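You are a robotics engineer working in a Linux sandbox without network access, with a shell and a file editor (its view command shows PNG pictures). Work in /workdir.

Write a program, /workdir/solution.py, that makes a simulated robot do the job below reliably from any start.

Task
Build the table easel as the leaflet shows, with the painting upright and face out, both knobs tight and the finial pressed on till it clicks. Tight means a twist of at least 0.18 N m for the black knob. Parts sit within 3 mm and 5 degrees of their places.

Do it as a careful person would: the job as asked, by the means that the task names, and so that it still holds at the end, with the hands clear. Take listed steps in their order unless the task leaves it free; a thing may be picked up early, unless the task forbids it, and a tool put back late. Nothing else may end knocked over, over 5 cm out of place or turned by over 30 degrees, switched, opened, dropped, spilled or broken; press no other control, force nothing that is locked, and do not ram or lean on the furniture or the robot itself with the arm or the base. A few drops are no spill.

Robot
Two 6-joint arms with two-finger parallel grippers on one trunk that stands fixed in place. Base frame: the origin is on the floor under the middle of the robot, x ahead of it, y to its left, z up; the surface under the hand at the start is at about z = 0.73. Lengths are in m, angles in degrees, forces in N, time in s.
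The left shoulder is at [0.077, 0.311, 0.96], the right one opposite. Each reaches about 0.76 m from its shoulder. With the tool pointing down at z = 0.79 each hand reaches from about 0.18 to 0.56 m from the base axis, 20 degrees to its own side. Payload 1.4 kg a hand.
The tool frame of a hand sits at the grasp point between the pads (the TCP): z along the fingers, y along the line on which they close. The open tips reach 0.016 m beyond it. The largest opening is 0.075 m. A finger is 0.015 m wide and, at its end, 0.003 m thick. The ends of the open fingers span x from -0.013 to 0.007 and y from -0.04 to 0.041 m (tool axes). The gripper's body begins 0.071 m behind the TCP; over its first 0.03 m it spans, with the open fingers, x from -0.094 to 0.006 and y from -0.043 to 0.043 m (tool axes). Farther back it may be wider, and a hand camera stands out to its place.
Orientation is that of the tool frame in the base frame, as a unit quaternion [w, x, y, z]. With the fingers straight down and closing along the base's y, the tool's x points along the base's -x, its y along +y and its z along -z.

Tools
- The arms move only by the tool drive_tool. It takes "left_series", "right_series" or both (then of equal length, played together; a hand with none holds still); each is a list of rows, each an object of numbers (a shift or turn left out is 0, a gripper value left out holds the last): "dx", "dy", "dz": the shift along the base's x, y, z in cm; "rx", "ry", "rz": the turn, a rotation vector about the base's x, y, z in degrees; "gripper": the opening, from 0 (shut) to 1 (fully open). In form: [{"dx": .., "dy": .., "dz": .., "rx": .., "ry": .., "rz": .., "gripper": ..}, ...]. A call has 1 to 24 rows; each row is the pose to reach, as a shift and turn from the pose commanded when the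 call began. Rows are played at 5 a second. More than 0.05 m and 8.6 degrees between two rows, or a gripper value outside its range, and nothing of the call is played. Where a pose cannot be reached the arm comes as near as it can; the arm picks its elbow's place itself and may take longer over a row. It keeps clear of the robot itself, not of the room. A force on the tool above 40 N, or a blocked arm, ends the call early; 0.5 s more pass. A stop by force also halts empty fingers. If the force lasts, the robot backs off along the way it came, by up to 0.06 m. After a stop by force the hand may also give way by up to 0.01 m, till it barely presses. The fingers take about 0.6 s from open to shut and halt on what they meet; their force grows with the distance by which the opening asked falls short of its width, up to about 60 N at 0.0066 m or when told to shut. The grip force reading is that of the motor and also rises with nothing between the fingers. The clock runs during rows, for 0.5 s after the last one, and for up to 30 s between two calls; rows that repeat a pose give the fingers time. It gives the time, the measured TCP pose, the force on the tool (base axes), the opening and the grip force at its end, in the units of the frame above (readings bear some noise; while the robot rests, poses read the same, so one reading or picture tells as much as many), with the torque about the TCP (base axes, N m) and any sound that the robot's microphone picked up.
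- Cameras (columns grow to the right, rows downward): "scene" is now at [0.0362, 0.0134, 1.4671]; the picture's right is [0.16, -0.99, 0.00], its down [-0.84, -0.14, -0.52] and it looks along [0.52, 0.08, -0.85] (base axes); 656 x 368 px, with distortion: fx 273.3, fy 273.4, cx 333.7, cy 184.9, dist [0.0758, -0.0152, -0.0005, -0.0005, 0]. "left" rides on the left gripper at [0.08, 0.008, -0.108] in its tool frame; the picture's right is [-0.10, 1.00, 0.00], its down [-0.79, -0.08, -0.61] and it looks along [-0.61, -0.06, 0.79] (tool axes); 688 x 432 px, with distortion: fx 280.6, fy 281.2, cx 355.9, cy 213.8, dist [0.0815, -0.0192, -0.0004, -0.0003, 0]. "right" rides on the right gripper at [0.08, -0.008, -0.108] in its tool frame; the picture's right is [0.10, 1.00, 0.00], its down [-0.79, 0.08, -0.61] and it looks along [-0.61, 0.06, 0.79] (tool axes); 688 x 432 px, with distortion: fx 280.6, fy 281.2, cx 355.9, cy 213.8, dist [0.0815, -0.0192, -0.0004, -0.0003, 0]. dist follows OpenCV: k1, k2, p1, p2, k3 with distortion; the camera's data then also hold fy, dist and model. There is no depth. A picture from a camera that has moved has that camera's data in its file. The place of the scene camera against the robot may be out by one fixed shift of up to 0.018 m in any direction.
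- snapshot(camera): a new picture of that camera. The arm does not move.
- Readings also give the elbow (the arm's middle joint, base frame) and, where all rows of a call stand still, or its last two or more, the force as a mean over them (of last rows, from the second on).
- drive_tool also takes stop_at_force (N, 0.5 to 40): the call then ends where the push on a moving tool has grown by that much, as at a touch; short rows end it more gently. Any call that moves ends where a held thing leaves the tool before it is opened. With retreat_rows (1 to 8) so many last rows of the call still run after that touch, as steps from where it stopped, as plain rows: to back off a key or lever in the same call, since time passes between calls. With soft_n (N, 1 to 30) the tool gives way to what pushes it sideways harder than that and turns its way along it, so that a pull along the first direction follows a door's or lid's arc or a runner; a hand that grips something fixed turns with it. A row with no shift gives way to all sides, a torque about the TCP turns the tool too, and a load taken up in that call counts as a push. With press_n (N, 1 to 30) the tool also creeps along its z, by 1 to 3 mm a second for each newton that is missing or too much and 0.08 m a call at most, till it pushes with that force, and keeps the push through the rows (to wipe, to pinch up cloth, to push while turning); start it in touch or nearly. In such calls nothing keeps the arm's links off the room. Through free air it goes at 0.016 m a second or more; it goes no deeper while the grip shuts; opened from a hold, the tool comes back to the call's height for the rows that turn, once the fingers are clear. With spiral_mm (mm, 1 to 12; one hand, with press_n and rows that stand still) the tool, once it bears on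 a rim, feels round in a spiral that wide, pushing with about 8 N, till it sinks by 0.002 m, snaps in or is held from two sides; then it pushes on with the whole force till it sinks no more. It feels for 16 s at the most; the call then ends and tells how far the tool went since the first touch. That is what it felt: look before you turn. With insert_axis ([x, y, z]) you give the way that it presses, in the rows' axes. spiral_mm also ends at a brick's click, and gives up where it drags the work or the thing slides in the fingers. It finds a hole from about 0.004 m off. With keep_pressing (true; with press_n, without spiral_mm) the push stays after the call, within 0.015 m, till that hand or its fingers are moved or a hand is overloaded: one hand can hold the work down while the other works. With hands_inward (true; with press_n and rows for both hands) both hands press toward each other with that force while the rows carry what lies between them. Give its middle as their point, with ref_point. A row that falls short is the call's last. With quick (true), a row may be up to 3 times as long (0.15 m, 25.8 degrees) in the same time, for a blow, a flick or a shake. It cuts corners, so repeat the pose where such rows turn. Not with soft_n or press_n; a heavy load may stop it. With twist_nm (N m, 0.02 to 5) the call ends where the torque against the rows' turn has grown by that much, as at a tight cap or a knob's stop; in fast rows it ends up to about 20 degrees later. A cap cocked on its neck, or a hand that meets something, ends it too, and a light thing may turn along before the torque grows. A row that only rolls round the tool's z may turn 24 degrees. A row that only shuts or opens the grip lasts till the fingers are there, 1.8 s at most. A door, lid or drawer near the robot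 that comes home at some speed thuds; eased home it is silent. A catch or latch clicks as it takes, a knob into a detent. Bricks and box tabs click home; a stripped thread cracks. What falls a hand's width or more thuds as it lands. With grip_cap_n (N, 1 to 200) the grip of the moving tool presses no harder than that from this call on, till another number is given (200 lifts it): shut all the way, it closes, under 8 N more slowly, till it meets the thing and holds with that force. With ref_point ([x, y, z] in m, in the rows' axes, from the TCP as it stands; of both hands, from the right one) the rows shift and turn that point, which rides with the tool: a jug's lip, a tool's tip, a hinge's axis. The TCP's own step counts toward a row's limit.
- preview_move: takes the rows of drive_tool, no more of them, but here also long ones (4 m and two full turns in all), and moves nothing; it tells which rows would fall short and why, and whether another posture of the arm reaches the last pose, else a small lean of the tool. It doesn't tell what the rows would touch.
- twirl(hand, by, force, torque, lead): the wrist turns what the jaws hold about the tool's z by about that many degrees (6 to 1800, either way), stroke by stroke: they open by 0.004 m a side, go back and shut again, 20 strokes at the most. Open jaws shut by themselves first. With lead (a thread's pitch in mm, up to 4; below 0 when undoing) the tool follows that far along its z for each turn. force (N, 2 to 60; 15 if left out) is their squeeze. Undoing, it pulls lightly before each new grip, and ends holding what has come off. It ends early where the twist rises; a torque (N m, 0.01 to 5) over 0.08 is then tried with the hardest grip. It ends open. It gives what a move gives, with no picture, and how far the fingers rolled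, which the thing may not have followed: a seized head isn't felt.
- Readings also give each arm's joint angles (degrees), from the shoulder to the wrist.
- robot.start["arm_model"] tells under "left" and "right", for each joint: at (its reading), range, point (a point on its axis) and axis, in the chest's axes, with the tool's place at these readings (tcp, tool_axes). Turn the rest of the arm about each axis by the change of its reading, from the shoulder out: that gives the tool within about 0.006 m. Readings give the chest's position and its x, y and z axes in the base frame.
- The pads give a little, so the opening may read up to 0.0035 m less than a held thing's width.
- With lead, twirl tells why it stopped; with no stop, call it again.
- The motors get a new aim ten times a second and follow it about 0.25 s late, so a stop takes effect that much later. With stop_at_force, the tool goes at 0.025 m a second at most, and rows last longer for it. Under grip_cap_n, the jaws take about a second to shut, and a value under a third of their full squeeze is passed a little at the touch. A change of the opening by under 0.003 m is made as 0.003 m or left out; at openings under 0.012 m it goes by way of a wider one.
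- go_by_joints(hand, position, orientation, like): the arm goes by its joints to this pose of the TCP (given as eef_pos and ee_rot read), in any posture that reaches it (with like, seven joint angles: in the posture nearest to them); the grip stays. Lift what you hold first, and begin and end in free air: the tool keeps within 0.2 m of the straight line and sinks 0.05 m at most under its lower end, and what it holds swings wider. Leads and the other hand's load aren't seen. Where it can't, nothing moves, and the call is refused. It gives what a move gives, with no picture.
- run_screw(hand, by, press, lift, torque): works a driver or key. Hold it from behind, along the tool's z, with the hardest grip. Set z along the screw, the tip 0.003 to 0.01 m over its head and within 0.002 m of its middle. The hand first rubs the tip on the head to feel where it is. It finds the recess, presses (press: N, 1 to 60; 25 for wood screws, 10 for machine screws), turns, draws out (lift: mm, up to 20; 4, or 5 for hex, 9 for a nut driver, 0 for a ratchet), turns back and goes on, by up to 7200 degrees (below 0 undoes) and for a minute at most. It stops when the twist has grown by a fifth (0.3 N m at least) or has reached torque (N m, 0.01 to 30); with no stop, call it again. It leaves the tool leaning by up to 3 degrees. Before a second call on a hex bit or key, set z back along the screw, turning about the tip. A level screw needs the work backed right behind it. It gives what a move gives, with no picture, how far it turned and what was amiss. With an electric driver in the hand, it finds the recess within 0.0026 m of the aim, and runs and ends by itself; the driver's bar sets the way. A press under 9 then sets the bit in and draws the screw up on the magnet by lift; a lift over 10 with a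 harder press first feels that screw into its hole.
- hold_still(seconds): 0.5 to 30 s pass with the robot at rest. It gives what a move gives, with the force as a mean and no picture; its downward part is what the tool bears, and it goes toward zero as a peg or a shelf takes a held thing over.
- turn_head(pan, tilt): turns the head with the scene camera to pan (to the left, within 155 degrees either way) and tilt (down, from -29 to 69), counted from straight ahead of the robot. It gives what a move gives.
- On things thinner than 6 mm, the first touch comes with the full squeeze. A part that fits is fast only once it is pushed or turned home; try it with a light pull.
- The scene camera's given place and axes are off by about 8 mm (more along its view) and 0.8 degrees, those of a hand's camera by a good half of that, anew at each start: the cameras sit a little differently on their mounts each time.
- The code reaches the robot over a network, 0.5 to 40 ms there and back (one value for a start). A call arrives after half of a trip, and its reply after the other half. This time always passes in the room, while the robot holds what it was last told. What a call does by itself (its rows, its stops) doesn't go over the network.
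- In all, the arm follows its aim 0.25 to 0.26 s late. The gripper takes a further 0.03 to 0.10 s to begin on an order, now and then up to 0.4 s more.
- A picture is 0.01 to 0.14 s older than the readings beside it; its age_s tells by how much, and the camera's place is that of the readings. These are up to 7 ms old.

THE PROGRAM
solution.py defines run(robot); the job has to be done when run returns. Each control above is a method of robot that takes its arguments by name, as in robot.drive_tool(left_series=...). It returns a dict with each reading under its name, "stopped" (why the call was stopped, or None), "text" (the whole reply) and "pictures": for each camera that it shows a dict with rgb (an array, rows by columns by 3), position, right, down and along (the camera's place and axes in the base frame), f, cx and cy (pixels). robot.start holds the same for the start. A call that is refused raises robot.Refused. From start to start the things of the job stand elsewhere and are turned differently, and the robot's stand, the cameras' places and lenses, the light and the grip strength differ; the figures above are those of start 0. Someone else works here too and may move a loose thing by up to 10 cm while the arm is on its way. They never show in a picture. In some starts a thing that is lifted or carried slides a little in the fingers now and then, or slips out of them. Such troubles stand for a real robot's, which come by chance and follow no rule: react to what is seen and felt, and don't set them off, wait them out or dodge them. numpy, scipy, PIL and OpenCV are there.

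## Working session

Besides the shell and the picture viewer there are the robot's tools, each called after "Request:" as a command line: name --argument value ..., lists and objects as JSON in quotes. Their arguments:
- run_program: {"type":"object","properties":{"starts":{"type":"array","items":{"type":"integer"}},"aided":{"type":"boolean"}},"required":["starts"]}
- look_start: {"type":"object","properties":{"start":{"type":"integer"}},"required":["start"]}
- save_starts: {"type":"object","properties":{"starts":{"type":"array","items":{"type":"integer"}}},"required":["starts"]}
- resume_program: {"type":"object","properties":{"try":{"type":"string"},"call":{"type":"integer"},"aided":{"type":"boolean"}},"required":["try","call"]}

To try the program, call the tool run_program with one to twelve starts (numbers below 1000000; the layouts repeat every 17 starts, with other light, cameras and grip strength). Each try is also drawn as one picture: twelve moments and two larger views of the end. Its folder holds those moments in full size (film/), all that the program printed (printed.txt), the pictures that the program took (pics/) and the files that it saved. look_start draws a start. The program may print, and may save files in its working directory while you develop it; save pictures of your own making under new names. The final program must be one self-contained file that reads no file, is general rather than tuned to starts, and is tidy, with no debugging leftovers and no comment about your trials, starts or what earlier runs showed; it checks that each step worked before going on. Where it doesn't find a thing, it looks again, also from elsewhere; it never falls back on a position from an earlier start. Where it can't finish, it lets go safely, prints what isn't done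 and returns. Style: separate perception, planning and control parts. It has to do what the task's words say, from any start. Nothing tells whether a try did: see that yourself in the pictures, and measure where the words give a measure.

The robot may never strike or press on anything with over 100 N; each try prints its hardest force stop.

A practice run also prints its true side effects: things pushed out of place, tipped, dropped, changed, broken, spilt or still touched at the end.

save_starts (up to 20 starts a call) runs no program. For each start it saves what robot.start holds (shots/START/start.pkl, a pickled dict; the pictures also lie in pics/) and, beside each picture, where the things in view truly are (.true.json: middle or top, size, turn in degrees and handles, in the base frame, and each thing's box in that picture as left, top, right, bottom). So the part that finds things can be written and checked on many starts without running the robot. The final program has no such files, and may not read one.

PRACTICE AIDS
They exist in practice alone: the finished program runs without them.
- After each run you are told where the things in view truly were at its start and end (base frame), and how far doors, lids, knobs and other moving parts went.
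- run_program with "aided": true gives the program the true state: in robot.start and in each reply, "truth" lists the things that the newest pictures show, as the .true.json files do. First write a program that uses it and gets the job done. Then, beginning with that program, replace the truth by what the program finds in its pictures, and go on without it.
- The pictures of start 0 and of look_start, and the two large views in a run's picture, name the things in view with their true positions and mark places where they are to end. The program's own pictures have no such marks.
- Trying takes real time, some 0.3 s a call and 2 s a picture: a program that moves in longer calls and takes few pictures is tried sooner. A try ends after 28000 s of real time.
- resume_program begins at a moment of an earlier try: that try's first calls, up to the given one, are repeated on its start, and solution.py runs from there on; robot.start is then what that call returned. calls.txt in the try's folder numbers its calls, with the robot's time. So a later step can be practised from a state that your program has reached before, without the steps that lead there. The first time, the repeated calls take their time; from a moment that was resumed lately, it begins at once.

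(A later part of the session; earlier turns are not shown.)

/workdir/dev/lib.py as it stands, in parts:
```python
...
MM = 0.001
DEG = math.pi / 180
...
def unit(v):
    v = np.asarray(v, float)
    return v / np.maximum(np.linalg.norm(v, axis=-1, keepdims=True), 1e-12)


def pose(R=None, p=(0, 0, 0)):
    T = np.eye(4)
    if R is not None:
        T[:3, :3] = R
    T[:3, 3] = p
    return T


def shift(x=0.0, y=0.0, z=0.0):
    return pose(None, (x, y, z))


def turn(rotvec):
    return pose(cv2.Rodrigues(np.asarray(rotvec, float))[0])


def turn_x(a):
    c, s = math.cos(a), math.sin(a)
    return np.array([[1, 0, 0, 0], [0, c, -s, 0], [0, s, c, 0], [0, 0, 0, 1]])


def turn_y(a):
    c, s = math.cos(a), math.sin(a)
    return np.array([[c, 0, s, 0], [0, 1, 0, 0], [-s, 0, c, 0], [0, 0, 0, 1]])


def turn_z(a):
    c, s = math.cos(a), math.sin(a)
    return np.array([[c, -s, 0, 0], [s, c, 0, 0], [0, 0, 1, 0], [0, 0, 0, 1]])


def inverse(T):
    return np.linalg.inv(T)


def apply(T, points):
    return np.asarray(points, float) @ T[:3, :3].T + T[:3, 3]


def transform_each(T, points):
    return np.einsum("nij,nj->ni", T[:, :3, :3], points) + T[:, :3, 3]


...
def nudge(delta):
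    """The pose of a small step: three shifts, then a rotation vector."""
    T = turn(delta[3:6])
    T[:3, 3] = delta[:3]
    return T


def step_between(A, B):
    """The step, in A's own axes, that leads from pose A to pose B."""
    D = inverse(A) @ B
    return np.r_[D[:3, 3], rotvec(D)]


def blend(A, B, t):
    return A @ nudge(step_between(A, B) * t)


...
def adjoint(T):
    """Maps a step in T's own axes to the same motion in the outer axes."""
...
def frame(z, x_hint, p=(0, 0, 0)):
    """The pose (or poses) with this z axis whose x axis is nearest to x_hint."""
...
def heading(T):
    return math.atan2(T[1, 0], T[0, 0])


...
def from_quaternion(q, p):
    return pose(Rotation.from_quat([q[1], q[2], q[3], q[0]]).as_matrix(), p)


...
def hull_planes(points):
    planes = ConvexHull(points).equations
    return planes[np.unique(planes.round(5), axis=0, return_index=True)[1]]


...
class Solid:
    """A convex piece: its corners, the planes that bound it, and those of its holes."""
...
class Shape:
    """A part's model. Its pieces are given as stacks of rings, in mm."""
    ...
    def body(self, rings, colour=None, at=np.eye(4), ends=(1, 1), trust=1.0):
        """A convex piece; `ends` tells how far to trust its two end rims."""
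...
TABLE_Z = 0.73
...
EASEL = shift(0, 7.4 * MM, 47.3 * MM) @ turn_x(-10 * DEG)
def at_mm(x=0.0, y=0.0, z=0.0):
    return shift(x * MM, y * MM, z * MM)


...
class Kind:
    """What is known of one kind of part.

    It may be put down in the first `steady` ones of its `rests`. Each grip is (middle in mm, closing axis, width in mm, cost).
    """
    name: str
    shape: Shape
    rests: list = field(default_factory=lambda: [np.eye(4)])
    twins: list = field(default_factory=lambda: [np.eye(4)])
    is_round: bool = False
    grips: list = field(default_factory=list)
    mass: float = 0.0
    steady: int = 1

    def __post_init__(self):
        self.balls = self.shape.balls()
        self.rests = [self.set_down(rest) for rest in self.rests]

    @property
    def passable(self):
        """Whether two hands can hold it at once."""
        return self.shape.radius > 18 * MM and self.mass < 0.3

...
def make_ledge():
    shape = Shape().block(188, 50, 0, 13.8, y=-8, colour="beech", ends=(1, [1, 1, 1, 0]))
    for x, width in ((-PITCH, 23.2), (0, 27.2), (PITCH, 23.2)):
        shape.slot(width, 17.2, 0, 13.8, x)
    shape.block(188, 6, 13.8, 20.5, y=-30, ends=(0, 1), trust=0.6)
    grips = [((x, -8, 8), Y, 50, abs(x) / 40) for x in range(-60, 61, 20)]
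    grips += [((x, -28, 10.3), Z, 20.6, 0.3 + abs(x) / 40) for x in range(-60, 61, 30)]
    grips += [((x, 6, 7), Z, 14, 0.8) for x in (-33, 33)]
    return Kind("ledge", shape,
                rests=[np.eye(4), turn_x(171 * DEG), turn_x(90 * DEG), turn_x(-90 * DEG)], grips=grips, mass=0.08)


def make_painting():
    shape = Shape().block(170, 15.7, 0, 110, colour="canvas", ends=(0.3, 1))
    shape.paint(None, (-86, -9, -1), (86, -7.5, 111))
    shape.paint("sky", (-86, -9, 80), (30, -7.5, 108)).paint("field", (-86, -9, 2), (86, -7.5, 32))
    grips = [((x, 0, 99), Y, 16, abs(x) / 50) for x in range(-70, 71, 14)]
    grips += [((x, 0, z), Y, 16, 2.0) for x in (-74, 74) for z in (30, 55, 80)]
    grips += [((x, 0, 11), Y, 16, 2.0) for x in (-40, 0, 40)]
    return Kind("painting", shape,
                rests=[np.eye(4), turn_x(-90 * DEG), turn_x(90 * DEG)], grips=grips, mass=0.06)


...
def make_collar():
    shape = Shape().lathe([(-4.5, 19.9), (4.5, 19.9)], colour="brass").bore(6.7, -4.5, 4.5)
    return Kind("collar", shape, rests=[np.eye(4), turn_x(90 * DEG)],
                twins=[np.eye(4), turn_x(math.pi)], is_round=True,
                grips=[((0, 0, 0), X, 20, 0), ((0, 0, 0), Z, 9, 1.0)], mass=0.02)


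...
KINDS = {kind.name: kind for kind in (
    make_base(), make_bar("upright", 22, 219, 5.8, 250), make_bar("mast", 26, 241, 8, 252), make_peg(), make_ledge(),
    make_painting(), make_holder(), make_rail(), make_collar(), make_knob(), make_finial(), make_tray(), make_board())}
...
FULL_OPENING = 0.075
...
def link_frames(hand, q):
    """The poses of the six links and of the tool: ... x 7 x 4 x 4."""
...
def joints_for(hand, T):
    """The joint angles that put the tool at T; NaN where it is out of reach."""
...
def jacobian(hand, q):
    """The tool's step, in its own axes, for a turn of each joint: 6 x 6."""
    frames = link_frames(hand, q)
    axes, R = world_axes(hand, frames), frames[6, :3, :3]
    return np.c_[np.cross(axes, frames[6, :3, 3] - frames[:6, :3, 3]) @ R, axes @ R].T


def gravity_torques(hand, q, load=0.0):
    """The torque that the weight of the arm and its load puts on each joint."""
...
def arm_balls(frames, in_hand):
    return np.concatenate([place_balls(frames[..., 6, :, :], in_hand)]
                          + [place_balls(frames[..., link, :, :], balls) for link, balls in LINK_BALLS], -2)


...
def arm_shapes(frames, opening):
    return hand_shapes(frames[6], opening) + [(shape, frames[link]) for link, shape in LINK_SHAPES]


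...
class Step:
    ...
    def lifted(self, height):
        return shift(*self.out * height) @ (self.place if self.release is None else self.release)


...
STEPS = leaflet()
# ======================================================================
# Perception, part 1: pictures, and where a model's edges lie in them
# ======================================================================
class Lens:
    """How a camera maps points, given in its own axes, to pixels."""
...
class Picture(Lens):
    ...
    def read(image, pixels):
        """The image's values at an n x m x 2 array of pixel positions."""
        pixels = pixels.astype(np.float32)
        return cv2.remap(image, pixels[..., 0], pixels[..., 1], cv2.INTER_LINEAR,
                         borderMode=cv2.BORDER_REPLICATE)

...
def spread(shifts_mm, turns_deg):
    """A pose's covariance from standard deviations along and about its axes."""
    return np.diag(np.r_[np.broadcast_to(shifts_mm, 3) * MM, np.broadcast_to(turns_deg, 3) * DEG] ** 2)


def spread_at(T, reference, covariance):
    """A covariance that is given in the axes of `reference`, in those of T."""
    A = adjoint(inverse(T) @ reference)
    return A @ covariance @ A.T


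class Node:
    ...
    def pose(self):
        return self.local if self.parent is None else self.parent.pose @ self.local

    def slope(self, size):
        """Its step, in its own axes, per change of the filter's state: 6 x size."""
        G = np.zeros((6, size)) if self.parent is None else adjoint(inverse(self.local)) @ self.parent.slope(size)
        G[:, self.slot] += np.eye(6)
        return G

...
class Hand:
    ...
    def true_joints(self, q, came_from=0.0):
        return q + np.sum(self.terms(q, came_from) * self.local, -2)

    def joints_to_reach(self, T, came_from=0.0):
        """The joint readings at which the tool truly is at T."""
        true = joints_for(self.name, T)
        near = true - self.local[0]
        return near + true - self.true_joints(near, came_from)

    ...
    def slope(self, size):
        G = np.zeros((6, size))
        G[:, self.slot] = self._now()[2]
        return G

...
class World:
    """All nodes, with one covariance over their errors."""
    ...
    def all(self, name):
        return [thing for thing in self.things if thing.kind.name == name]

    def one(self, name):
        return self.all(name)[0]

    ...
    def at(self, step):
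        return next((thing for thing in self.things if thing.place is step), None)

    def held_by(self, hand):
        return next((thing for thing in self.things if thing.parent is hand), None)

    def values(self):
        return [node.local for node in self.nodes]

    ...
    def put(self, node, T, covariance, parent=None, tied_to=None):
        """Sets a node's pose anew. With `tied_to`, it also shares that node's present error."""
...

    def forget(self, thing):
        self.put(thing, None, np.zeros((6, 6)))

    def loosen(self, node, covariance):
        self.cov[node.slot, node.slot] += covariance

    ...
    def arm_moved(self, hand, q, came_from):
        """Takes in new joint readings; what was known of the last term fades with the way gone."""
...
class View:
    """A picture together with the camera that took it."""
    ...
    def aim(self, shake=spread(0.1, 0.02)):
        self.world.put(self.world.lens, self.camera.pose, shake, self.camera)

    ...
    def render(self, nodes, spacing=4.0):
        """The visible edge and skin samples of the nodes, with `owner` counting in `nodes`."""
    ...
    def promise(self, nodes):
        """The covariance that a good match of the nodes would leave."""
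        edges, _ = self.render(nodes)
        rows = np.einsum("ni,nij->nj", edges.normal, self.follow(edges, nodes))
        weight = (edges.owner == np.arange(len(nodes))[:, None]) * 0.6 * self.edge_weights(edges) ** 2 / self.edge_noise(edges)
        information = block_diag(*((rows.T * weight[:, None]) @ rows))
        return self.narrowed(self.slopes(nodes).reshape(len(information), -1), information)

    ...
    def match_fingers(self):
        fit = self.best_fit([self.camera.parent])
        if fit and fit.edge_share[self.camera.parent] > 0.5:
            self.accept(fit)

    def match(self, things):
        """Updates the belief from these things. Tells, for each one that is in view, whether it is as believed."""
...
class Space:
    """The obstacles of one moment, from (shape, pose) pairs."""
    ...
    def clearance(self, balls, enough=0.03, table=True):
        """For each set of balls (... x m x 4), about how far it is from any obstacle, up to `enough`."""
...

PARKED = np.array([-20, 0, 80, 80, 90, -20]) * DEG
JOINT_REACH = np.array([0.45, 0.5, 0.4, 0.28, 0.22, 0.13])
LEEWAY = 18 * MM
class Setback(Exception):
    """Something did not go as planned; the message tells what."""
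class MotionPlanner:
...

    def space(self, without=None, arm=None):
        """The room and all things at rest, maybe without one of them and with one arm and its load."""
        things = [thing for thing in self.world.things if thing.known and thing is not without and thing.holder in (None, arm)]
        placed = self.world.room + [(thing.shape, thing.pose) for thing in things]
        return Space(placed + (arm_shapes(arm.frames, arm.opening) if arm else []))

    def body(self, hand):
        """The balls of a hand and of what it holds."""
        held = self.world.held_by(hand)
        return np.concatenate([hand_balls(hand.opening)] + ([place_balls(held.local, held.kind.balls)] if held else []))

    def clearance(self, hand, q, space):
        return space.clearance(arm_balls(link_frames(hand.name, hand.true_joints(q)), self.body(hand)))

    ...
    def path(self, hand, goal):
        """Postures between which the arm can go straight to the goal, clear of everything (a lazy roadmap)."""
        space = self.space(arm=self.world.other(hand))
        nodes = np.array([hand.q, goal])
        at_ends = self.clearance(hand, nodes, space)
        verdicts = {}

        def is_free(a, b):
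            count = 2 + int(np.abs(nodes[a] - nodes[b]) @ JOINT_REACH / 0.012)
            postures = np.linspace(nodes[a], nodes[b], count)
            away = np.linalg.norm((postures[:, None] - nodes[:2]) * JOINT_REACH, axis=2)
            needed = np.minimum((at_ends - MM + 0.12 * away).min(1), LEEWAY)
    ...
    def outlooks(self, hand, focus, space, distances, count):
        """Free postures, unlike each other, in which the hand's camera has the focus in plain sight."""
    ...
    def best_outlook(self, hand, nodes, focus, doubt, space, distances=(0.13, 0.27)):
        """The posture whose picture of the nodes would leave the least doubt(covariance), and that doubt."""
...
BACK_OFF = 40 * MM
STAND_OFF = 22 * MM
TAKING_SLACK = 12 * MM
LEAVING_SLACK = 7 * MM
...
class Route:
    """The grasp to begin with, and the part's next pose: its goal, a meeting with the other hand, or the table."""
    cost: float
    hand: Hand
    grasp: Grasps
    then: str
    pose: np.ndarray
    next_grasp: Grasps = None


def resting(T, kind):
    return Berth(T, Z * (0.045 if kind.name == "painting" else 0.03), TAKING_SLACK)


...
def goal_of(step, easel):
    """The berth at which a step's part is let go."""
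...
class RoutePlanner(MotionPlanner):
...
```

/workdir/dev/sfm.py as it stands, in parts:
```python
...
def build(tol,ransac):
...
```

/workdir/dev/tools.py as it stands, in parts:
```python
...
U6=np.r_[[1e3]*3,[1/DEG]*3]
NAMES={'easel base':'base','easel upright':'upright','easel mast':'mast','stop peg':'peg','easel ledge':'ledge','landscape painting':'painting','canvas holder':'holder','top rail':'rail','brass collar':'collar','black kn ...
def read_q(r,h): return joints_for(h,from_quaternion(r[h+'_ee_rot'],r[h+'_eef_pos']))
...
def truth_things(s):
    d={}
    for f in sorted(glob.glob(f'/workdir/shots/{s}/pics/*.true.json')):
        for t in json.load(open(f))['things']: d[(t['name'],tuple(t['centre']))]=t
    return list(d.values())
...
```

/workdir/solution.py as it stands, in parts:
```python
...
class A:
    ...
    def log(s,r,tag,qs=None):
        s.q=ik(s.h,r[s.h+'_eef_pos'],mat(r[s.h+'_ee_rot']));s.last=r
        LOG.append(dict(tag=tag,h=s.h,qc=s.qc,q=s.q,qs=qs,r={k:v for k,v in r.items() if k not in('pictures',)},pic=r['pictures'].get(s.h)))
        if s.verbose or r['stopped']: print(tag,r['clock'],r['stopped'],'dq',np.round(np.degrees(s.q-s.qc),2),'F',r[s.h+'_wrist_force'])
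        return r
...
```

```bash
cd /workdir/dev
cat > src/k_rig.py <<'E'
# ======================================================================
# Control, part 1: moving the soft arms, and keeping the belief up to date
# ======================================================================

STIFFNESS = np.array([80, 80, 80, 10, 10, 10.0])
FRICTION = np.array([0.3, 0.3, 0.45, 0.75, 0.75, 0.78]) * DEG
FRICTION_PER_NM = np.array([0, 0.125, 0.11, 0.3, 0.8, 0]) * DEG
DROOP = np.array([-0.05, 0.2, -0.3, 0.1, 0, -0.1]) * DEG
ROWS_PER_CALL = 24
ROW_SHIFT, ROW_TURN = 0.047, 8.2 * DEG


def eased(rows):
    """Fractions of a way that takes that many rows at full speed, with a soft start and stop."""
    k = np.arange(max(2, math.ceil(rows + 2.1)))
    speed = np.minimum(np.minimum(k + 0.6, k[::-1] + 0.4), 2.5)
    return np.cumsum(speed) / speed.sum()


def rows_between(tools, shift_per_row, turn_per_row):
    """How many rows each step along a series of poses takes."""
    steps = inverse(tools[:-1]) @ tools[1:]
    return np.maximum(np.linalg.norm(steps[:, :3, 3], axis=1) / shift_per_row,
                      Rotation.from_matrix(steps[:, :3, :3]).magnitude() / turn_per_row)


def directions(start, postures):
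    """For each posture of a series, which way (-1 to 1) each joint is going."""
    way, ways = np.zeros(6), []
    for step in np.diff(np.r_[[start], postures], axis=0):
        way = np.clip(way + step / (0.15 * DEG), -1, 1)
        ways.append(way)
    return np.array(ways)


class Rig:
    """Sends the robot's calls. Each command leads its joint by the friction, which is learnt on the way."""

    def __init__(self, robot, world):
        self.robot, self.world = robot, world
        self.trim = {hand: np.zeros((2, 6)) for hand in world.hands.values()}
        self.take_in(robot.start)
        self.aim = {hand: hand.q for hand in world.hands.values()}

    def take_in(self, reply):
        for name, hand in self.world.hands.items():
            q = joints_for(name, from_quaternion(reply[f"{name}_ee_rot"], reply[f"{name}_eef_pos"]))
            moved = np.zeros(6) if hand.q is None else q - hand.q
            self.world.arm_moved(hand, q, np.clip(hand.came_from + moved / (0.12 * DEG), -1, 1))
            hand.opening = reply[f"{name}_grip_width"]
        self.reply = reply

    def lead(self, hand, postures, ways):
        torques = gravity_torques(hand.name, postures, hand.load)
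        sag = (torques - gravity_torques(hand.name, postures)) / STIFFNESS
        up, down = self.trim[hand]
        return ways * (FRICTION + FRICTION_PER_NM * np.abs(torques) + (up - down) / 2) + DROOP + (up + down) / 2 - sag

    def send(self, hand, aims, opening=None, **options):
        """Plays a series of joint commands, in as many rows and calls as it takes."""
        aims = np.r_[[self.aim[hand]], aims]
        counts = rows_between(tool_at(hand.name, aims), ROW_SHIFT, ROW_TURN).astype(int) + 1
        aims = np.concatenate([np.linspace(a, b, n + 1)[1:] for a, b, n in zip(aims, aims[1:], counts)])
        for part in np.array_split(aims, math.ceil(len(aims) / ROWS_PER_CALL)):
            start, tools = tool_at(hand.name, self.aim[hand]), tool_at(hand.name, part)
            turns = Rotation.from_matrix(tools[:, :3, :3] @ start[:3, :3].T).as_rotvec(degrees=True)
            rows = [dict(zip(("dx", "dy", "dz", "rx", "ry", "rz"), row))
                    for row in np.c_[(tools[:, :3, 3] - start[:3, 3]) * 100, turns].tolist()]
            if opening is not None:
                rows[0]["gripper"] = float(np.clip(opening / FULL_OPENING, 0, 1))
            self.take_in(self.robot.drive_tool(**{f"{hand.name}_series": rows}, **options))
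            self.aim[hand] = part[-1]
            if self.reply["stopped"]:
                self.aim[hand] = hand.q
                raise Setback(f"the {hand.name} arm was stopped: {self.reply['stopped']}")

    def follow(self, hand, postures, push=None, opening=None, free=True):
        """Goes through the postures; `push` is a force and a torque (tool axes) to bear on something at the end."""
        if not np.all(np.isfinite(postures)):
            raise Setback(f"the {hand.name} arm cannot reach that far")
        play, start = hand.local[3], hand.q
        ways = directions(start + hand.came_from * play, postures)
        came_from = np.where(np.abs(ways) > 0.9, ways, hand.came_from)
        postures = postures - came_from * play
        postures, ways = np.r_[[start], postures, postures[-1:]], np.r_[0.7 * ways[1:2], ways, ways[-1:]]
        aims = postures + self.lead(hand, postures, ways)
        if push is not None:
            aims[-2:] += jacobian(hand.name, postures[-1]).T @ push / STIFFNESS
        self.send(hand, aims, opening)
        moved = (np.abs(hand.q - start) > 0.25 * DEG) & (np.abs(ways[-1]) > 0.9)
        hand.came_from = np.where(moved, ways[-1], hand.came_from)
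        miss = postures[-1] - hand.q
        TRACE.append(("move", hand.name, start, postures, aims, hand.q, free, self.reply))  # DEV
        if free:
            self.trim[hand] += 0.45 * np.clip(miss, -DEG, DEG) * np.array([ways[-1] > 0.9, ways[-1] < -0.9])

    def travel(self, hand, path, opening=None):
        """Goes straight from posture to posture."""
        postures = []
        for a, b in zip(np.r_[[hand.q], path], path):
            fine = np.linspace(a, b, 21)
            rows = np.r_[0, np.cumsum(np.maximum(rows_between(tool_at(hand.name, fine), 0.04, 7 * DEG), np.abs(b - a).max() / (180 * DEG)))]
            postures += [a + t * (b - a) for t in np.interp(eased(rows[-1]) * rows[-1], rows, np.linspace(0, 1, 21))]
        self.follow(hand, np.array(postures), opening=opening)

    def line(self, hand, goal, speed=0.05, **options):
        """Takes the tool straight to a pose."""
        start = hand.pose
        rows = rows_between(np.array([start, goal]), speed / 5, 4 * DEG)[0]
        self.follow(hand, hand.joints_to_reach(np.array([blend(start, goal, t) for t in eased(rows)])), **options)

    def grip(self, hand, opening):
        self.send(hand, [self.aim[hand]], opening)

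    def picture(self, name):
        return Picture(self.robot.snapshot(camera=name)["pictures"][name])
E
cat > src/l_skills.py <<'E'
# ======================================================================
# Control, part 2: looking, taking, passing and putting down
# ======================================================================

# How a part may lie in the fingers (tool axes): just taken, after a move, and after a slip.
FRESH_GRIP = spread((0.8, 0.25, 0.8), (0.5, 1.5, 0.5))
CARRIED = spread((0.3, 0.05, 0.3), (0.15, 0.5, 0.15))
SLIPPED = spread((4, 0.3, 4), (1.5, 7, 1.5))


def on_a_level(T, shift_mm, turn_deg, height_mm=0.0, tilt_deg=0.0):
    """The covariance of a pose that may be off mainly along the table."""
    return spread_at(T, pose(None, T[:3, 3]), spread((shift_mm, shift_mm, height_mm), (tilt_deg, tilt_deg, turn_deg)))


class Handling:
    def __init__(self, world, rig, planner):
        self.world, self.rig, self.planner = world, rig, planner

    def go(self, hand, posture, opening=None):
        """Takes a hand to a posture; the other arm makes room if it has to."""
        other = self.world.other(hand)
        in_the_way = self.planner.clearance(hand, posture, Space(arm_shapes(other.frames, other.opening)), table=False) < LEEWAY
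        if in_the_way and not self.world.held_by(other):
            self.park(other)
        try:
            path = self.planner.path(hand, posture)
        except Setback:
            if self.world.held_by(other) or self.is_parked(other):
                raise
            self.park(other)
            path = self.planner.path(hand, posture)
        self.rig.travel(hand, path, opening)
        self.shake(self.world.held_by(hand), CARRIED)

    @staticmethod
    def is_parked(hand):
        return np.abs(hand.q - PARKED).max() < 5 * DEG

    def park(self, hand):
        if not self.is_parked(hand):
            self.rig.travel(hand, self.planner.path(hand, PARKED))

    def shake(self, thing, covariance):
        if thing:
            self.world.loosen(thing, spread_at(thing.pose, thing.parent.pose, covariance))

    def look(self, hand, wanted=()):
        """Takes a picture with a hand's camera; tells whether all the wanted things are where they are believed to be."""
        view = View(self.world, self.rig.picture(hand.name), hand.camera)
        TRACE.append(("look", hand.name, dump(self.world), [self.world.things.index(t) for t in wanted], self.rig.robot.count))  # DEV
        before = [inverse(view.pose) @ t.pose for t in wanted]  # DEV
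        if self.world.doubt(hand.camera, hand)[1, 1] > (0.4 * MM) ** 2:
            view.match_fingers()
        near = [thing for thing in self.world.things
                if thing.known and np.linalg.norm(thing.middle - view.pose[:3, 3]) < 0.4 + thing.shape.radius]
        found = view.match(near)
        for thing in wanted:
            if thing.holder and found.get(thing) is False:
                self.shake(thing, SLIPPED)
                found.update(view.match([thing]))
        note("  look", hand.name, "#%d" % self.rig.robot.count, sum(found.values()), "bad:", [t.kind.name for t in found if not found[t]], [(t.kind.name, found.get(t), six(step_between(b, inverse(view.pose) @ t.pose))) for t, b in zip(wanted, before)])  # DEV
        return all(found.get(thing) for thing in wanted)

    def reach(self, hand, goal, tolerance, speed=0.04):
        """Takes the tool straight to a pose, and once more if it comes to rest too far off."""
        for _ in range(3):
            self.rig.line(hand, goal, speed)
            note("  reach", six(step_between(goal, hand.pose)))  # DEV
            if np.linalg.norm(hand.pose[:3, 3] - goal[:3, 3]) < tolerance:
                break

    def take(self, hand, thing, grasp):
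        """Takes a part from where it rests, or from the other hand."""
        giver, tool, width = thing.holder, grasp.tool[0], grasp.width[0]
        self.go(hand, hand.joints_to_reach(thing.pose @ tool @ shift(z=-BACK_OFF)), width + TAKING_SLACK)
        for back in (BACK_OFF, 0.6 * BACK_OFF):
            if not giver:
                self.world.loosen(thing, on_a_level(thing.pose, 0.7, 0.5, 0.3, 0.5))
            if not self.look(hand, [thing]):
                raise Missing(thing)
            self.rig.line(hand, thing.pose @ tool @ shift(z=0.4 * BACK_OFF - back))
        self.reach(hand, thing.pose @ tool, 1.3 * MM)
        off = step_between(hand.pose, thing.pose @ tool) * (1, 0, 1, 0, 1, 0)
        self.rig.grip(hand, max(0.0, width - thing.kind.squeeze))
        note("  grip", hand.opening, width, self.rig.reply[hand.name + "_finger_force"])  # DEV
        if not -4.5 * MM < hand.opening - width < 2.5 * MM:
            self.rig.grip(hand, width + TAKING_SLACK)
            self.rig.line(hand, hand.pose @ shift(z=-BACK_OFF))
            raise Missing(thing)
        T = hand.pose @ nudge(off) @ inverse(tool)
        if giver:
            self.open_and_withdraw(giver, thing.width)
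        self.world.put(thing, T, spread_at(T, hand.pose, FRESH_GRIP), hand, hand)
        thing.width, thing.place, hand.load = width, None, thing.kind.mass
        if not giver:
            self.rig.line(hand, shift(*resting(T, thing.kind).clear) @ hand.pose)
        self.look(hand, [thing])

    def open_and_withdraw(self, hand, width):
        self.rig.grip(hand, width + LEAVING_SLACK)
        hand.load = 0.0
        self.rig.line(hand, hand.pose @ shift(z=-BACK_OFF))

    def pass_over(self, thing, route):
        giver = thing.holder
        self.go(giver, giver.joints_to_reach(route.pose @ inverse(thing.local)))
        self.look(giver, [thing])
        self.take(self.world.other(giver), thing, route.next_grasp)

    def put_down(self, thing, spot):
        hand = thing.holder
        self.go(hand, hand.joints_to_reach(shift(z=0.03) @ spot @ inverse(thing.local)))
        self.look(hand, [thing])
        self.rig.line(hand, shift(z=8 * MM) @ spot @ inverse(thing.local))
        self.rig.line(hand, shift(z=-2.5 * MM) @ spot @ inverse(thing.local), 0.02, free=False)
        off = step_between(pose(None, thing.middle), pose(None, thing.middle) @ pose(thing.pose[:3, :3] @ spot[:3, :3].T))
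        x, y, _ = thing.middle - apply(spot, thing.shape.middle)
        T = shift(x, y) @ spot @ turn(spot[2, :3] * off[5])
        note("  put down", six(step_between(T, thing.pose)))  # DEV
        self.world.put(thing, T, on_a_level(T, 2, 2, 0.5, 0.3))
        self.open_and_withdraw(hand, thing.width)
        if not self.look(hand, [thing]):
            raise Missing(thing)

    def bring(self, thing, goal):
        """Gets the part into a hand that can put it at the goal; gives the look-alike pose that it will have there."""
        for _ in range(7):
            route = self.planner.route(thing, goal)
            note(" route", thing.kind.name, "%.1f" % route.cost, route.hand.name, route.then, (route.grasp.tool[0, :3, 3] * 1e3).round(), route.grasp.tool[0, :3, 2].round(2), route.grasp.tool[0, :3, 1].round(2), route.pose[:3, 3].round(3))  # DEV
            if not thing.holder:
                self.park(self.world.other(route.hand))
                self.take(route.hand, thing, route.grasp)
            elif route.then == "other hand":
                self.pass_over(thing, route)
            elif route.then == "table":
                self.put_down(thing, route.pose)
            else:
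                return route.pose
        raise Setback(f"no way was found to hold the {thing.kind.name} right")


class Missing(Setback):
    def __init__(self, thing):
        super().__init__(f"the {thing.kind.name} is not where it was")
        self.thing = thing
E
cat > src/m_fitting.py <<'E'
# ======================================================================
# Control, part 3: fitting a held part into its place
# ======================================================================

HOVER = 6 * MM


class Fitting:
    """One step of the leaflet, from the moment at which a hand holds the part the right way."""

    def __init__(self, handling, step, thing):
        self.handling, self.world, self.rig, self.planner = handling, handling.world, handling.rig, handling.planner
        self.step, self.thing, self.hand = step, thing, thing.holder
        self.watcher = self.world.other(self.hand)
        self.hosts = [self.world.at(host) for host in step.hosts]

    def part_at(self, height):
        """Where the part belongs at that height over its place, as its hosts now stand."""
        poses = np.array([host.pose @ inverse(host.place.place) @ self.step.lifted(height) for host in self.hosts])
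        if len(poses) == 1:
            return poses[0]
        ends = transform_each(poses, self.step.tips)
        return frame(poses[:, :3, 2].sum(0), ends[1] - ends[0], ends.mean(0)) @ shift(*-self.step.tips.mean(0))

    def tool_at(self, height):
        return self.part_at(height) @ inverse(self.thing.local)

    @property
    def out(self):
        return unit(self.part_at(1.0)[:3, 3] - self.part_at(0.0)[:3, 3])

    @property
    def height(self):
        return np.max((apply(self.thing.pose, self.step.tips) - apply(self.part_at(0), self.step.tips)) @ self.out)

    @property
    def offsets(self):
        """How far each tip is beside its way."""
        off = apply(self.thing.pose, self.step.tips) - apply(self.part_at(self.height), self.step.tips)
        return off - np.outer(off @ self.out, self.out)

    def report(self, tag):  # DEV
        R = self.world.at(STEPS[0]).pose[:3, :3] @ EASEL[:3, :3]  # DEV
        note("  %s height %.1f off" % (tag, self.height * 1e3), (self.offsets @ R * 1e3).round(1).tolist(), "rot", (R.T @ self.thing.pose[:3, :3] @ step_between(self.part_at(0), self.thing.pose)[3:] / DEG).round(1), "sd %.2f" % (self.doubt_measure()(self.world.cov) * 1e3), "F", self.rig.reply[self.hand.name + "_wrist_force"])  # DEV

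    def doubt_measure(self):
        """A function that tells from a covariance how well the tips are known against the hosts."""
        slopes = np.concatenate([
            self.world.slope(self.thing, host, frame(self.out, (0.6, 0.7, 0.4), tip))[:3] * [[1], [1], [0.5]]
            for host, tip in zip(itertools.cycle(self.hosts), apply(self.thing.pose, self.step.tips))])
        return lambda covariance: math.sqrt(np.trace(slopes @ covariance @ slopes.T) / len(self.step.tips))

    def inspect(self, enough=0.35 * MM):
        """Looks, from more than one side if need be, till the part is known well enough against its hosts."""
        nodes = [self.thing] + self.hosts
        sweep = [pair for T in (self.tool_at(0), self.tool_at(0) @ shift(z=-BACK_OFF), self.tool_at(self.step.travel / 2))
                 for pair in arm_shapes(link_frames(self.hand.name, joints_for(self.hand.name, T)), self.hand.opening)
                 if np.all(np.isfinite(pair[1]))]
        doubt = self.doubt_measure()
        for hand in (self.hand, self.watcher):
            if doubt(View(self.world, hand.lens, hand.camera).promise(nodes)) < 0.8 * doubt(self.world.cov):
                self.handling.look(hand, nodes)
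        for _ in range(2):
            if doubt(self.world.cov) < enough:
                break
            focus = apply(self.thing.pose, self.step.tips).mean(0)
            posture, left = self.planner.best_outlook(self.watcher, nodes, focus, doubt, self.planner.space(arm=self.hand, more=sweep))
            note("  outlook %.2f -> %.2f" % (doubt(self.world.cov) * 1e3, left * 1e3))  # DEV
            if left > doubt(self.world.cov) or posture is self.watcher.q:
                break
            self.handling.go(self.watcher, posture)
            self.handling.look(self.watcher, nodes)

    def move(self, height, speed=0.025, free=False, **options):
        self.rig.line(self.hand, self.tool_at(height), speed, free=free, **options)
        self.report("move to %.1f:" % (height * 1e3))  # DEV

    def touched(self):
        """After a touch the part may sit otherwise in the fingers, and the base may have shifted."""
        self.handling.shake(self.thing, 2 * CARRIED)
        base = self.world.at(STEPS[0])
        self.world.loosen(base, on_a_level(base.pose, 0.3, 0.2))

    def approach(self):
        travel = self.step.travel
        self.handling.go(self.hand, self.hand.joints_to_reach(self.tool_at(travel + STAND_OFF)))
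        self.move(travel + 2 * HOVER, free=True)
        self.inspect()
        self.report("seen")  # DEV

    def enter(self, depth):
        """Taps till the part goes in."""
        travel = self.step.travel
        for _ in range(8):
            self.move(travel + HOVER, free=True)
            self.move(travel - depth)
            self.touched()
            self.inspect(0.5 * MM)
            self.report("seen")  # DEV
            if self.height < travel - 0.5 * depth:
                return
            self.move(travel + 2 * HOVER, free=True)
        raise Setback(f"the {self.step.name} does not go in")

    def slide_home(self):
        for _ in range(5):
            self.move(-2 * MM, 0.05)
            self.touched()
            self.inspect(0.6 * MM)
            self.report("seen")  # DEV
            if self.height < 1.2 * MM:
                return
        raise Setback(f"the {self.step.name} does not go home")

    def let_go(self):
        base, thing = self.world.at(STEPS[0]), self.thing
        home = self.part_at(0) @ inverse(self.step.lifted(0)) @ self.step.place
        self.world.put(thing, home, spread(0.8, 0.7), base, base)
        thing.place = self.step
        self.handling.open_and_withdraw(self.hand, thing.width)
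        for hand in (self.hand, self.watcher):
            self.handling.look(hand, [thing])
        note("  placed", six(step_between(base.pose @ EASEL @ self.step.place, thing.pose)))  # DEV

    def run(self):
        self.approach()
        self.enter(min(7 * MM, self.step.travel))
        self.slide_home()
        self.let_go()
E
python - <<'E'
s=open('src/i_motion.py').read()
s=s.replace("def space(self, without=None, arm=None):","def space(self, without=None, arm=None, more=()):").replace("placed = self.world.room + [(thing.shape, thing.pose) for thing in things]","placed = self.world.room + [(thing.shape, thing.pose) for thing in things] + list(more)")
s=s.replace('''    def clearance(self, hand, q, space):
        return space.clearance(arm_balls(link_frames(hand.name, hand.true_joints(q)), self.body(hand)))''','''    def clearance(self, hand, q, space, table=True):
        return space.clearance(arm_balls(link_frames(hand.name, hand.true_joints(q)), self.body(hand)), table=table)''')
s=s.replace('''        space = self.space(arm=self.world.other(hand))
''','''        if not np.all(np.isfinite(goal)):
            raise Setback(f"the {hand.name} arm cannot reach that far")
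        space = self.space(arm=self.world.other(hand))
''')
s=s.replace("PARKED = np.array([-20, 0, 80, 80, 90, -20]) * DEG","PARKED = np.array([-30, 0, 92, 78, 90, -20]) * DEG")
open('src/i_motion.py','w').write(s)
s=open('src/c1_parts.py').read()
s=s.replace("    steady: int = 1\n","    steady: int = 1\n    squeeze: float = 0.02\n")
s=s.replace("turn_x(90 * DEG)], grips=grips, mass=0.06)","turn_x(90 * DEG)], grips=grips, mass=0.06, squeeze=4 * MM)")
s=s.replace("grips=[((0, 0, 0), X, 20, 0), ((0, 0, 0), Z, 9, 1.0)]","grips=[((0, 0, z), X, 20, z / 5) for z in (0, 1.5, 3)] + [((0, 0, 0), Z, 9, 1.0)]")
s=s.replace("rests=[np.eye(4), turn_x(171 * DEG), turn_x(90 * DEG), turn_x(-90 * DEG)], grips=grips, mass=0.08)","rests=[np.eye(4), turn_x(90 * DEG), turn_x(-90 * DEG), turn_x(171 * DEG)], grips=grips, mass=0.08, steady=3)")
open('src/c1_parts.py','w').write(s)
s=open('src/f1_world.py').read()
s=s.replace('''    def forget(self, thing):''','''    def relabel(self, thing, motion):
        """Describes a thing by one of its look-alike poses."""
        thing.local, A = thing.local @ motion, adjoint(inverse(motion))
        self.cov[thing.slot, :] = A @ self.cov[thing.slot, :]
        self.cov[:, thing.slot] = self.cov[:, thing.slot] @ A.T

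    def forget(self, thing):''')
open('src/f1_world.py','w').write(s)
s=open('src/f2_view.py').read()
s=s.replace('''        edges, _ = self.render(nodes)
        rows = np.einsum''','''        edges, _ = self.render(nodes)
        if len(edges) < 5:
            return self.world.cov
        rows = np.einsum''')
open('src/f2_view.py','w').write(s)
E
cat > devtail.py <<'E'
import pickle, base64, zlib, time, traceback
np.set_printoptions(precision=2, suppress=True, linewidth=200)
TRACE = []
CLOCK = [0.0]
def note(*a): print("%6.1f" % CLOCK[0], *a, flush=True)
def six(d): return "[%.1f %.1f %.1f|%.1f %.1f %.1f]" % (*(d[:3] * 1e3), *(d[3:] / DEG))
def dump(w):
    idx = lambda n: None if n is None else w.nodes.index(n)
    return dict(cov=w.cov.copy(), local=[None if n.local is None else n.local.copy() for n in w.nodes], parent=[idx(getattr(n, "parent", None)) for n in w.nodes],
                things=[(None if t.place is None else STEPS.index(t.place), t.width) for t in w.things],
                hands={k: (h.q, h.came_from, h.opening, h.load, dict(h.lens.__dict__)) for k, h in w.hands.items()},
                room=[([s.corners for s in sh.solids], T) for sh, T in w.room[1:]])
def load(w, d):
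    w.cov = d["cov"].copy()
    for n, l, p in zip(w.nodes, d["local"], d["parent"]):
        n.local = l
        if not isinstance(n, Hand): n.parent = None if p is None else w.nodes[p]
    for t, (p, wd) in zip(w.things, d["things"]): t.place, t.width = None if p is None else STEPS[p], wd
    for k, h in w.hands.items():
        h.q, h.came_from, h.opening, h.load, L = d["hands"][k]; h.lens = Lens.__new__(Lens); h.lens.__dict__.update(L)
    w.room = w.room[:1]
    for cs, T in d["room"]:
        sh = Shape(); sh.solids = [Solid(c, hull_planes(c), []) for c in cs]; w.room.append((sh, T))
    return w
class Proxy:
    def __init__(s, r): s._r = r; s.start = r.start; s.Refused = r.Refused; s.count = 0; s.truth = r.start.get("truth")
    def __getattr__(s, k):
        def f(*a, **kw):
            r = getattr(s._r, k)(*a, **kw); s.count += 1; CLOCK[0] = r.get("clock", CLOCK[0])
            if r.get("truth"): s.truth = r["truth"]; TRACE.append(("truth", s.count, r["truth"]))
            snd = [l for l in r.get("text", "").split("\n") if "sound" in l.lower() or "heard" in l.lower() or "click" in l.lower() or "thud" in l.lower()]
            if snd: note("  SOUND", snd)
            return r
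        return f
def checkpoint(rig, tag, **more):
    pickle.dump(dict(world=dump(rig.world), aim={h.name: a for h, a in rig.aim.items()}, trim={h.name: a for h, a in rig.trim.items()}, count=rig.robot.count, **more), open("cp%04d.pkl" % rig.robot.count, "wb"))
    note("CHECKPOINT", rig.robot.count, tag)
def resume(rig):
    d = pickle.loads(zlib.decompress(base64.b64decode(RESUME))); load(rig.world, d["world"]); rig.robot.count = d["count"]
    for k, h in rig.world.hands.items(): rig.aim[h], rig.trim[h] = d["aim"][k], d["trim"][k]
    return d
def save_trace():
    for t in TRACE:
        if t[0] == "look": t[2]["cov"] = t[2]["cov"].astype(np.float64)
        if t[0] == "move": t[7].pop("pictures", None); t[7].pop("truth", None)
    pickle.dump(TRACE, open("trace.pkl", "wb"))
E
cat > build.py <<'E'
"""build.py: lib.py only | build.py exp.py [cp.pkl]: dev solution | build.py final: clean solution"""
import glob,sys,py_compile,os,zlib,base64
os.chdir('/workdir/dev')
src=''.join(open(f).read().rstrip('\n')+'\n\n\n' for f in sorted(glob.glob('src/*.py'))).rstrip('\n')+'\n'
tail='\n\n'+open('devtail.py').read()
open('lib.py','w').write(src+tail);py_compile.compile('lib.py',doraise=True)
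a=sys.argv[1:]
if a==['final']:
    import re
    out=''.join(l for l in src.splitlines(True) if not l.rstrip().endswith('# DEV'))
    out=re.sub(r'\n\n\n(?=    )','\n\n',out);out=re.sub(r'\n{4,}','\n\n\n',out)
elif a:
    cp=[f for f in a if f.endswith('.pkl')]
    out=src+tail+'\nRESUME=%r\n'%(base64.b64encode(zlib.compress(open(cp[0],'rb').read())) if cp else None)+''.join('\n\n'+open(f).read() for f in a if f.endswith('.py'))
if a: open('../solution.py','w').write(out);py_compile.compile('../solution.py',doraise=True)
print(src.count('\n'),'lines')
E
cat > exp1.py <<'E'
NAMES={'easel base':'base','easel upright':'upright','easel mast':'mast','stop peg':'peg','easel ledge':'ledge','landscape painting':'painting','canvas holder':'holder','top rail':'rail','brass collar':'collar','black knob':'knob','walnut finial':'finial'}
def truth_pose(t):
    n=NAMES[t['name']];k=KINDS[n];R=turn_z(t['yaw']*DEG)
    if n in('upright','mast','peg'):R=R@turn_x(-90*DEG)
    if n=='holder':R=R@turn_y(math.pi)
    if n=='finial':R=R@turn_x(-82*DEG)
    return shift(*t['centre'])@R@shift(*-k.shape.middle)
SITE=shift(0.37,0.05,TABLE_Z)@turn_z(200*DEG)
def setup(robot):
    robot=Proxy(robot);w=World()
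    rig=Rig(robot,w);P=RoutePlanner(w);H=Handling(w,rig,P)
    if RESUME: resume(rig);return robot,w,rig,P,H
    for k,h in w.hands.items(): h.lens=Lens(robot.start['pictures'][k])
    out=[(NAMES[t['name']],truth_pose(t)) for t in robot.truth if t['name'] in NAMES]
    out=[(n,T@turn_z(math.pi)@at_mm(0,16,0) if n=='holder' and False else T) for n,T in out]
    m=next(T for n,T in out if n=='mast');p=next(T for n,T in out if n=='painting')
    c=apply(m,(-0.0185,0,0.1195));out.append(('tray',shift(c[0],c[1],TABLE_Z)@turn_z(heading(m))))
    c=apply(p,(0,-0.1,0));out.append(('board',shift(c[0],c[1],TABLE_Z)@turn_z(heading(p)+math.pi/2)))
    for n,T in out:
        if n=='holder': T=shift(*apply(T,KINDS[n].shape.middle))@pose(T[:3,:3])@turn_z(HFLIP)@shift(*-KINDS[n].shape.middle)
        t=next(t for t in w.all(n) if not t.known);w.put(t,T,on_a_level(T,1.5,1,0.5,0.3))
    for k,h in w.hands.items():
        for focus in ([(0.5,0.4,0.74),(0.5,0.15,0.74)] if k=='left' else [(0.5,-0.3,0.74),(0.5,-0.1,0.74)]):
            for q in P.outlooks(h,np.array(focus),P.space(arm=w.other(h)),(0.25,0.3),4)[::3]:
                H.go(h,q);H.look(h)
        H.park(h);note(h.local/DEG)
    checkpoint(rig,'surveyed')
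    return robot,w,rig,P,H
HFLIP=math.pi
def do_step(w,rig,P,H,st):
    note('STEP',st.name)
    t=next(t for t in w.all(st.kind.name) if not t.place)
    if not st.hosts:
        H.put_down(t,H.bring(t,resting(SITE,st.kind)));t.place=st
    else:
        goal=goal_of(st,w.one('base').pose@EASEL);T=H.bring(t,goal);w.relabel(t,inverse(T)@goal.pose)
        checkpoint(rig,'holding '+st.name) ;Fitting(H,st,t).run()
    checkpoint(rig,st.name)
E
cat > r1.py <<'E'
def run(robot):
    try:
        robot,w,rig,P,H=setup(robot)
        for st in STEPS[:4]:
            if not w.at(st): do_step(w,rig,P,H,st)
    except Exception: traceback.print_exc(file=__import__('sys').stdout)
    save_trace()
E
python build.py exp1.py r1.py; python - <<'E'
import sys;sys.path.insert(0,'/workdir/dev')
from tools import *
t=[t for t in truth_things(0) if 'holder' in t['name']][0];print(truth_pose(t).round(3));print(tool_at('left',PARKED).round(2))
E
```

```text
2143 lines
[[-0.   -1.    0.    0.62]
 [-1.    0.    0.   -0.14]
 [-0.    0.   -1.    0.75]
 [ 0.    0.    0.    1.  ]]
[[-0.97 -0.18  0.15  0.28]
 [-0.17  0.98  0.09  0.45]
 [-0.16  0.06 -0.98  1.03]
 [ 0.    0.    0.    1.  ]]
```

Request:
run_program --starts '[0]' --aided true

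```text
start 0: the program ran to its end; ended at 227 s after 130 calls; force stops 0; side effects: te post is still touched; picture: runs/012_start0/film.png
truly, at the start (base frame, m): easel base middle [0.535, 0.11, 0.756], turned -178.0 degrees; easel upright middle [0.531, 0.245, 0.752], turned -91.0 degrees; stop peg middle [0.433, -0.109, 0.749], turned -90.0 degrees; brass collar middle [0.539, -0.242, 0.74], turned -20.0 degrees; easel upright middle [0.532, 0.299, 0.752], turned -91.0 degrees; stop peg middle [0.433, -0.159, 0.749], turned -90.0 degrees; brass collar middle [0.565, -0.194, 0.74], turned -63.0 degrees; easel mast middle [0.534, 0.355, 0.752], turned -91.0 degrees; easel ledge middle [0.539, 0.519, 0.754], turned 26.0 degrees; top rail middle [0.529, 0.418, 0.751], turned -1.0 degrees; landscape painting middle [0.533, -0.309, 0.791], turned 180.0 degrees; canvas holder middle [0.63, -0.139, 0.746], turned 90.0 degrees; black knob middle [0.592, -0.267, 0.744], turned -49.0 degrees; black knob middle [0.436, -0.248, 0.744], turned -159.0 degrees; walnut finial middle [0.399, -0.396, 0.741], turned 69.0 degrees; red team shirt middle [0.516, -0.489, 0.765], its own corners (two of the hem, then the upper outer ends) [[0.436, -0.483, 0.732], [0.515, -0.463, 0.731], [0.534, -0.587, 0.731], [0.456, -0.416, 0.733]], the middle of its top edge [0.608, -0.541, 0.732], 18% lying open
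truly, at the end (base frame, m): easel base middle [0.376, 0.048, 0.756], turned -160.0 degrees; easel upright middle [0.446, 0.048, 0.869], turned -160.0 degrees; brass collar middle [0.539, -0.242, 0.74], turned -20.0 degrees; easel upright middle [0.46, -0.208, 0.889], turned -143.0 degrees; stop peg middle [0.433, -0.159, 0.749], turned -90.0 degrees; brass collar middle [0.565, -0.194, 0.74], turned -63.0 degrees; easel mast middle [0.384, 0.025, 0.87], turned -160.0 degrees; easel ledge middle [0.539, 0.519, 0.754], turned 26.0 degrees; top rail middle [0.529, 0.418, 0.751], turned -1.0 degrees; landscape painting middle [0.533, -0.309, 0.791], turned 180.0 degrees; canvas holder middle [0.63, -0.139, 0.746], turned 90.0 degrees; black knob middle [0.592, -0.267, 0.744], turned -49.0 degrees; black knob middle [0.436, -0.248, 0.744], turned -159.0 degrees; walnut finial middle [0.399, -0.396, 0.741], turned 69.0 degrees; fittings board middle [0.533, -0.209, 0.745], turned -90.0 degrees; red team shirt middle [0.516, -0.489, 0.764], its own corners (two of the hem, then the upper outer ends) [[0.436, -0.483, 0.732], [0.515, -0.463, 0.731], [0.534, -0.587, 0.731], [0.456, -0.416, 0.733]], the middle of its top edge [0.608, -0.541, 0.732], 17% lying open

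 184.1   look left #105 5 bad: [] [('upright', True, '[0.1 1.0 -1.7|-2.2 -0.0 -0.1]')]
 184.1   look right #106 6 bad: ['upright', 'mast'] [('upright', False, '[-0.1 -0.0 0.1|-0.0 0.0 0.0]')]
 184.1   placed [-0.5 0.9 -1.3|-2.2 0.2 -0.1]
 184.1 CHECKPOINT 106 left upright
 184.1 STEP right upright
 184.1  route upright 4.0 left other hand [-0. -5. 99.] [0.   0.87 0.5 ] [-1.  0. -0.] [ 0.43 -0.11  0.84]
 194.1   look left #109 5 bad: [] [('upright', True, '[-1.0 -0.3 1.1|0.2 -0.1 0.1]')]
 196.0   look left #111 5 bad: [] [('upright', True, '[-0.3 0.2 -0.4|-0.1 0.1 0.0]')]
 199.7   reach [-0.5 0.1 -0.3|0.1 0.3 -0.1]
 200.6   grip 0.0212 0.022 59.9
 202.7   look left #116 5 bad: [] [('upright', True, '[-0.1 0.4 -0.6|-0.3 0.0 -0.0]')]
 202.7  route upright 3.5 left other hand [ -0.  -6. 100.] [-0.    0.87  0.5 ] [-1. -0. -0.] [ 0.43 -0.1   0.84]
 211.5   look left #119 5 bad: [] [('upright', True, '[-0.0 1.6 -0.3|0.6 -0.0 -0.0]')]
 216.1   look right #121 8 bad: [] [('upright', True, '[0.5 1.7 1.8|0.4 -0.3 0.2]')]
 218.0   look right #123 8 bad: [] [('upright', True, '[1.0 0.2 -0.3|-0.0 -0.1 -0.1]')]
 221.5   reach [-1.3 1.6 -2.5|-0.1 -0.5 -0.5]
 223.0   reach [-0.3 -0.8 0.6|0.1 0.2 0.1]
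 223.9   grip 0.0212 0.022 59.7
 227.2   look right #130 9 bad: [] [('upright', True, '[0.7 -0.7 -0.3|-0.3 -0.2 0.0]')]
 227.2  route upright 0.1 right goal [ -0.  -5. 163.] [-0.    0.71 -0.71] [-1.  0.  0.] [0.31 0.02 0.76]
 227.2 CHECKPOINT 130 holding right upright
Traceback (most recent call last):
  File "solution.py", line 2240, in run
    if not w.at(st): do_step(w,rig,P,H,st)
                     ~~~~~~~^^^^^^^^^^^^^^
  File "solution.py", line 2232, in do_step
    checkpoint(rig,'holding '+st.name) ;Fitting(H,st,t).run()
                                        ~~~~~~~~~~~~~~~~~~~^^
  File "solution.py", line 2140, in run
    self.approach()
    ~~~~~~~~~~~~~^^
  File "solution.py", line 2100, in approach
    self.handling.go(self.hand, self.hand.joints_to_reach(self.tool_at(travel + STAND_OFF)))
    ~~~~~~~~~~~~~~~~^^^^^^^^^^^^^^^^^^^^^^^^^^^^^^^^^^^^^^^^^^^^^^^^^^^^^^^^^^^^^^^^^^^^^^^^
  File "solution.py", line 1891, in go
    self.park(other)
    ~~~~~~~~~^^^^^^^
  File "solution.py", line 1908, in park
    self.rig.travel(hand, self.planner.path(hand, PARKED))
                          ~~~~~~~~~~~~~~~~~^^^^^^^^^^^^^^
  File "solution.py", line 1518, in path
    raise Setback(f"the {hand.name} arm has no free way")
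<run_path>.Setback: the left arm has no free way
```

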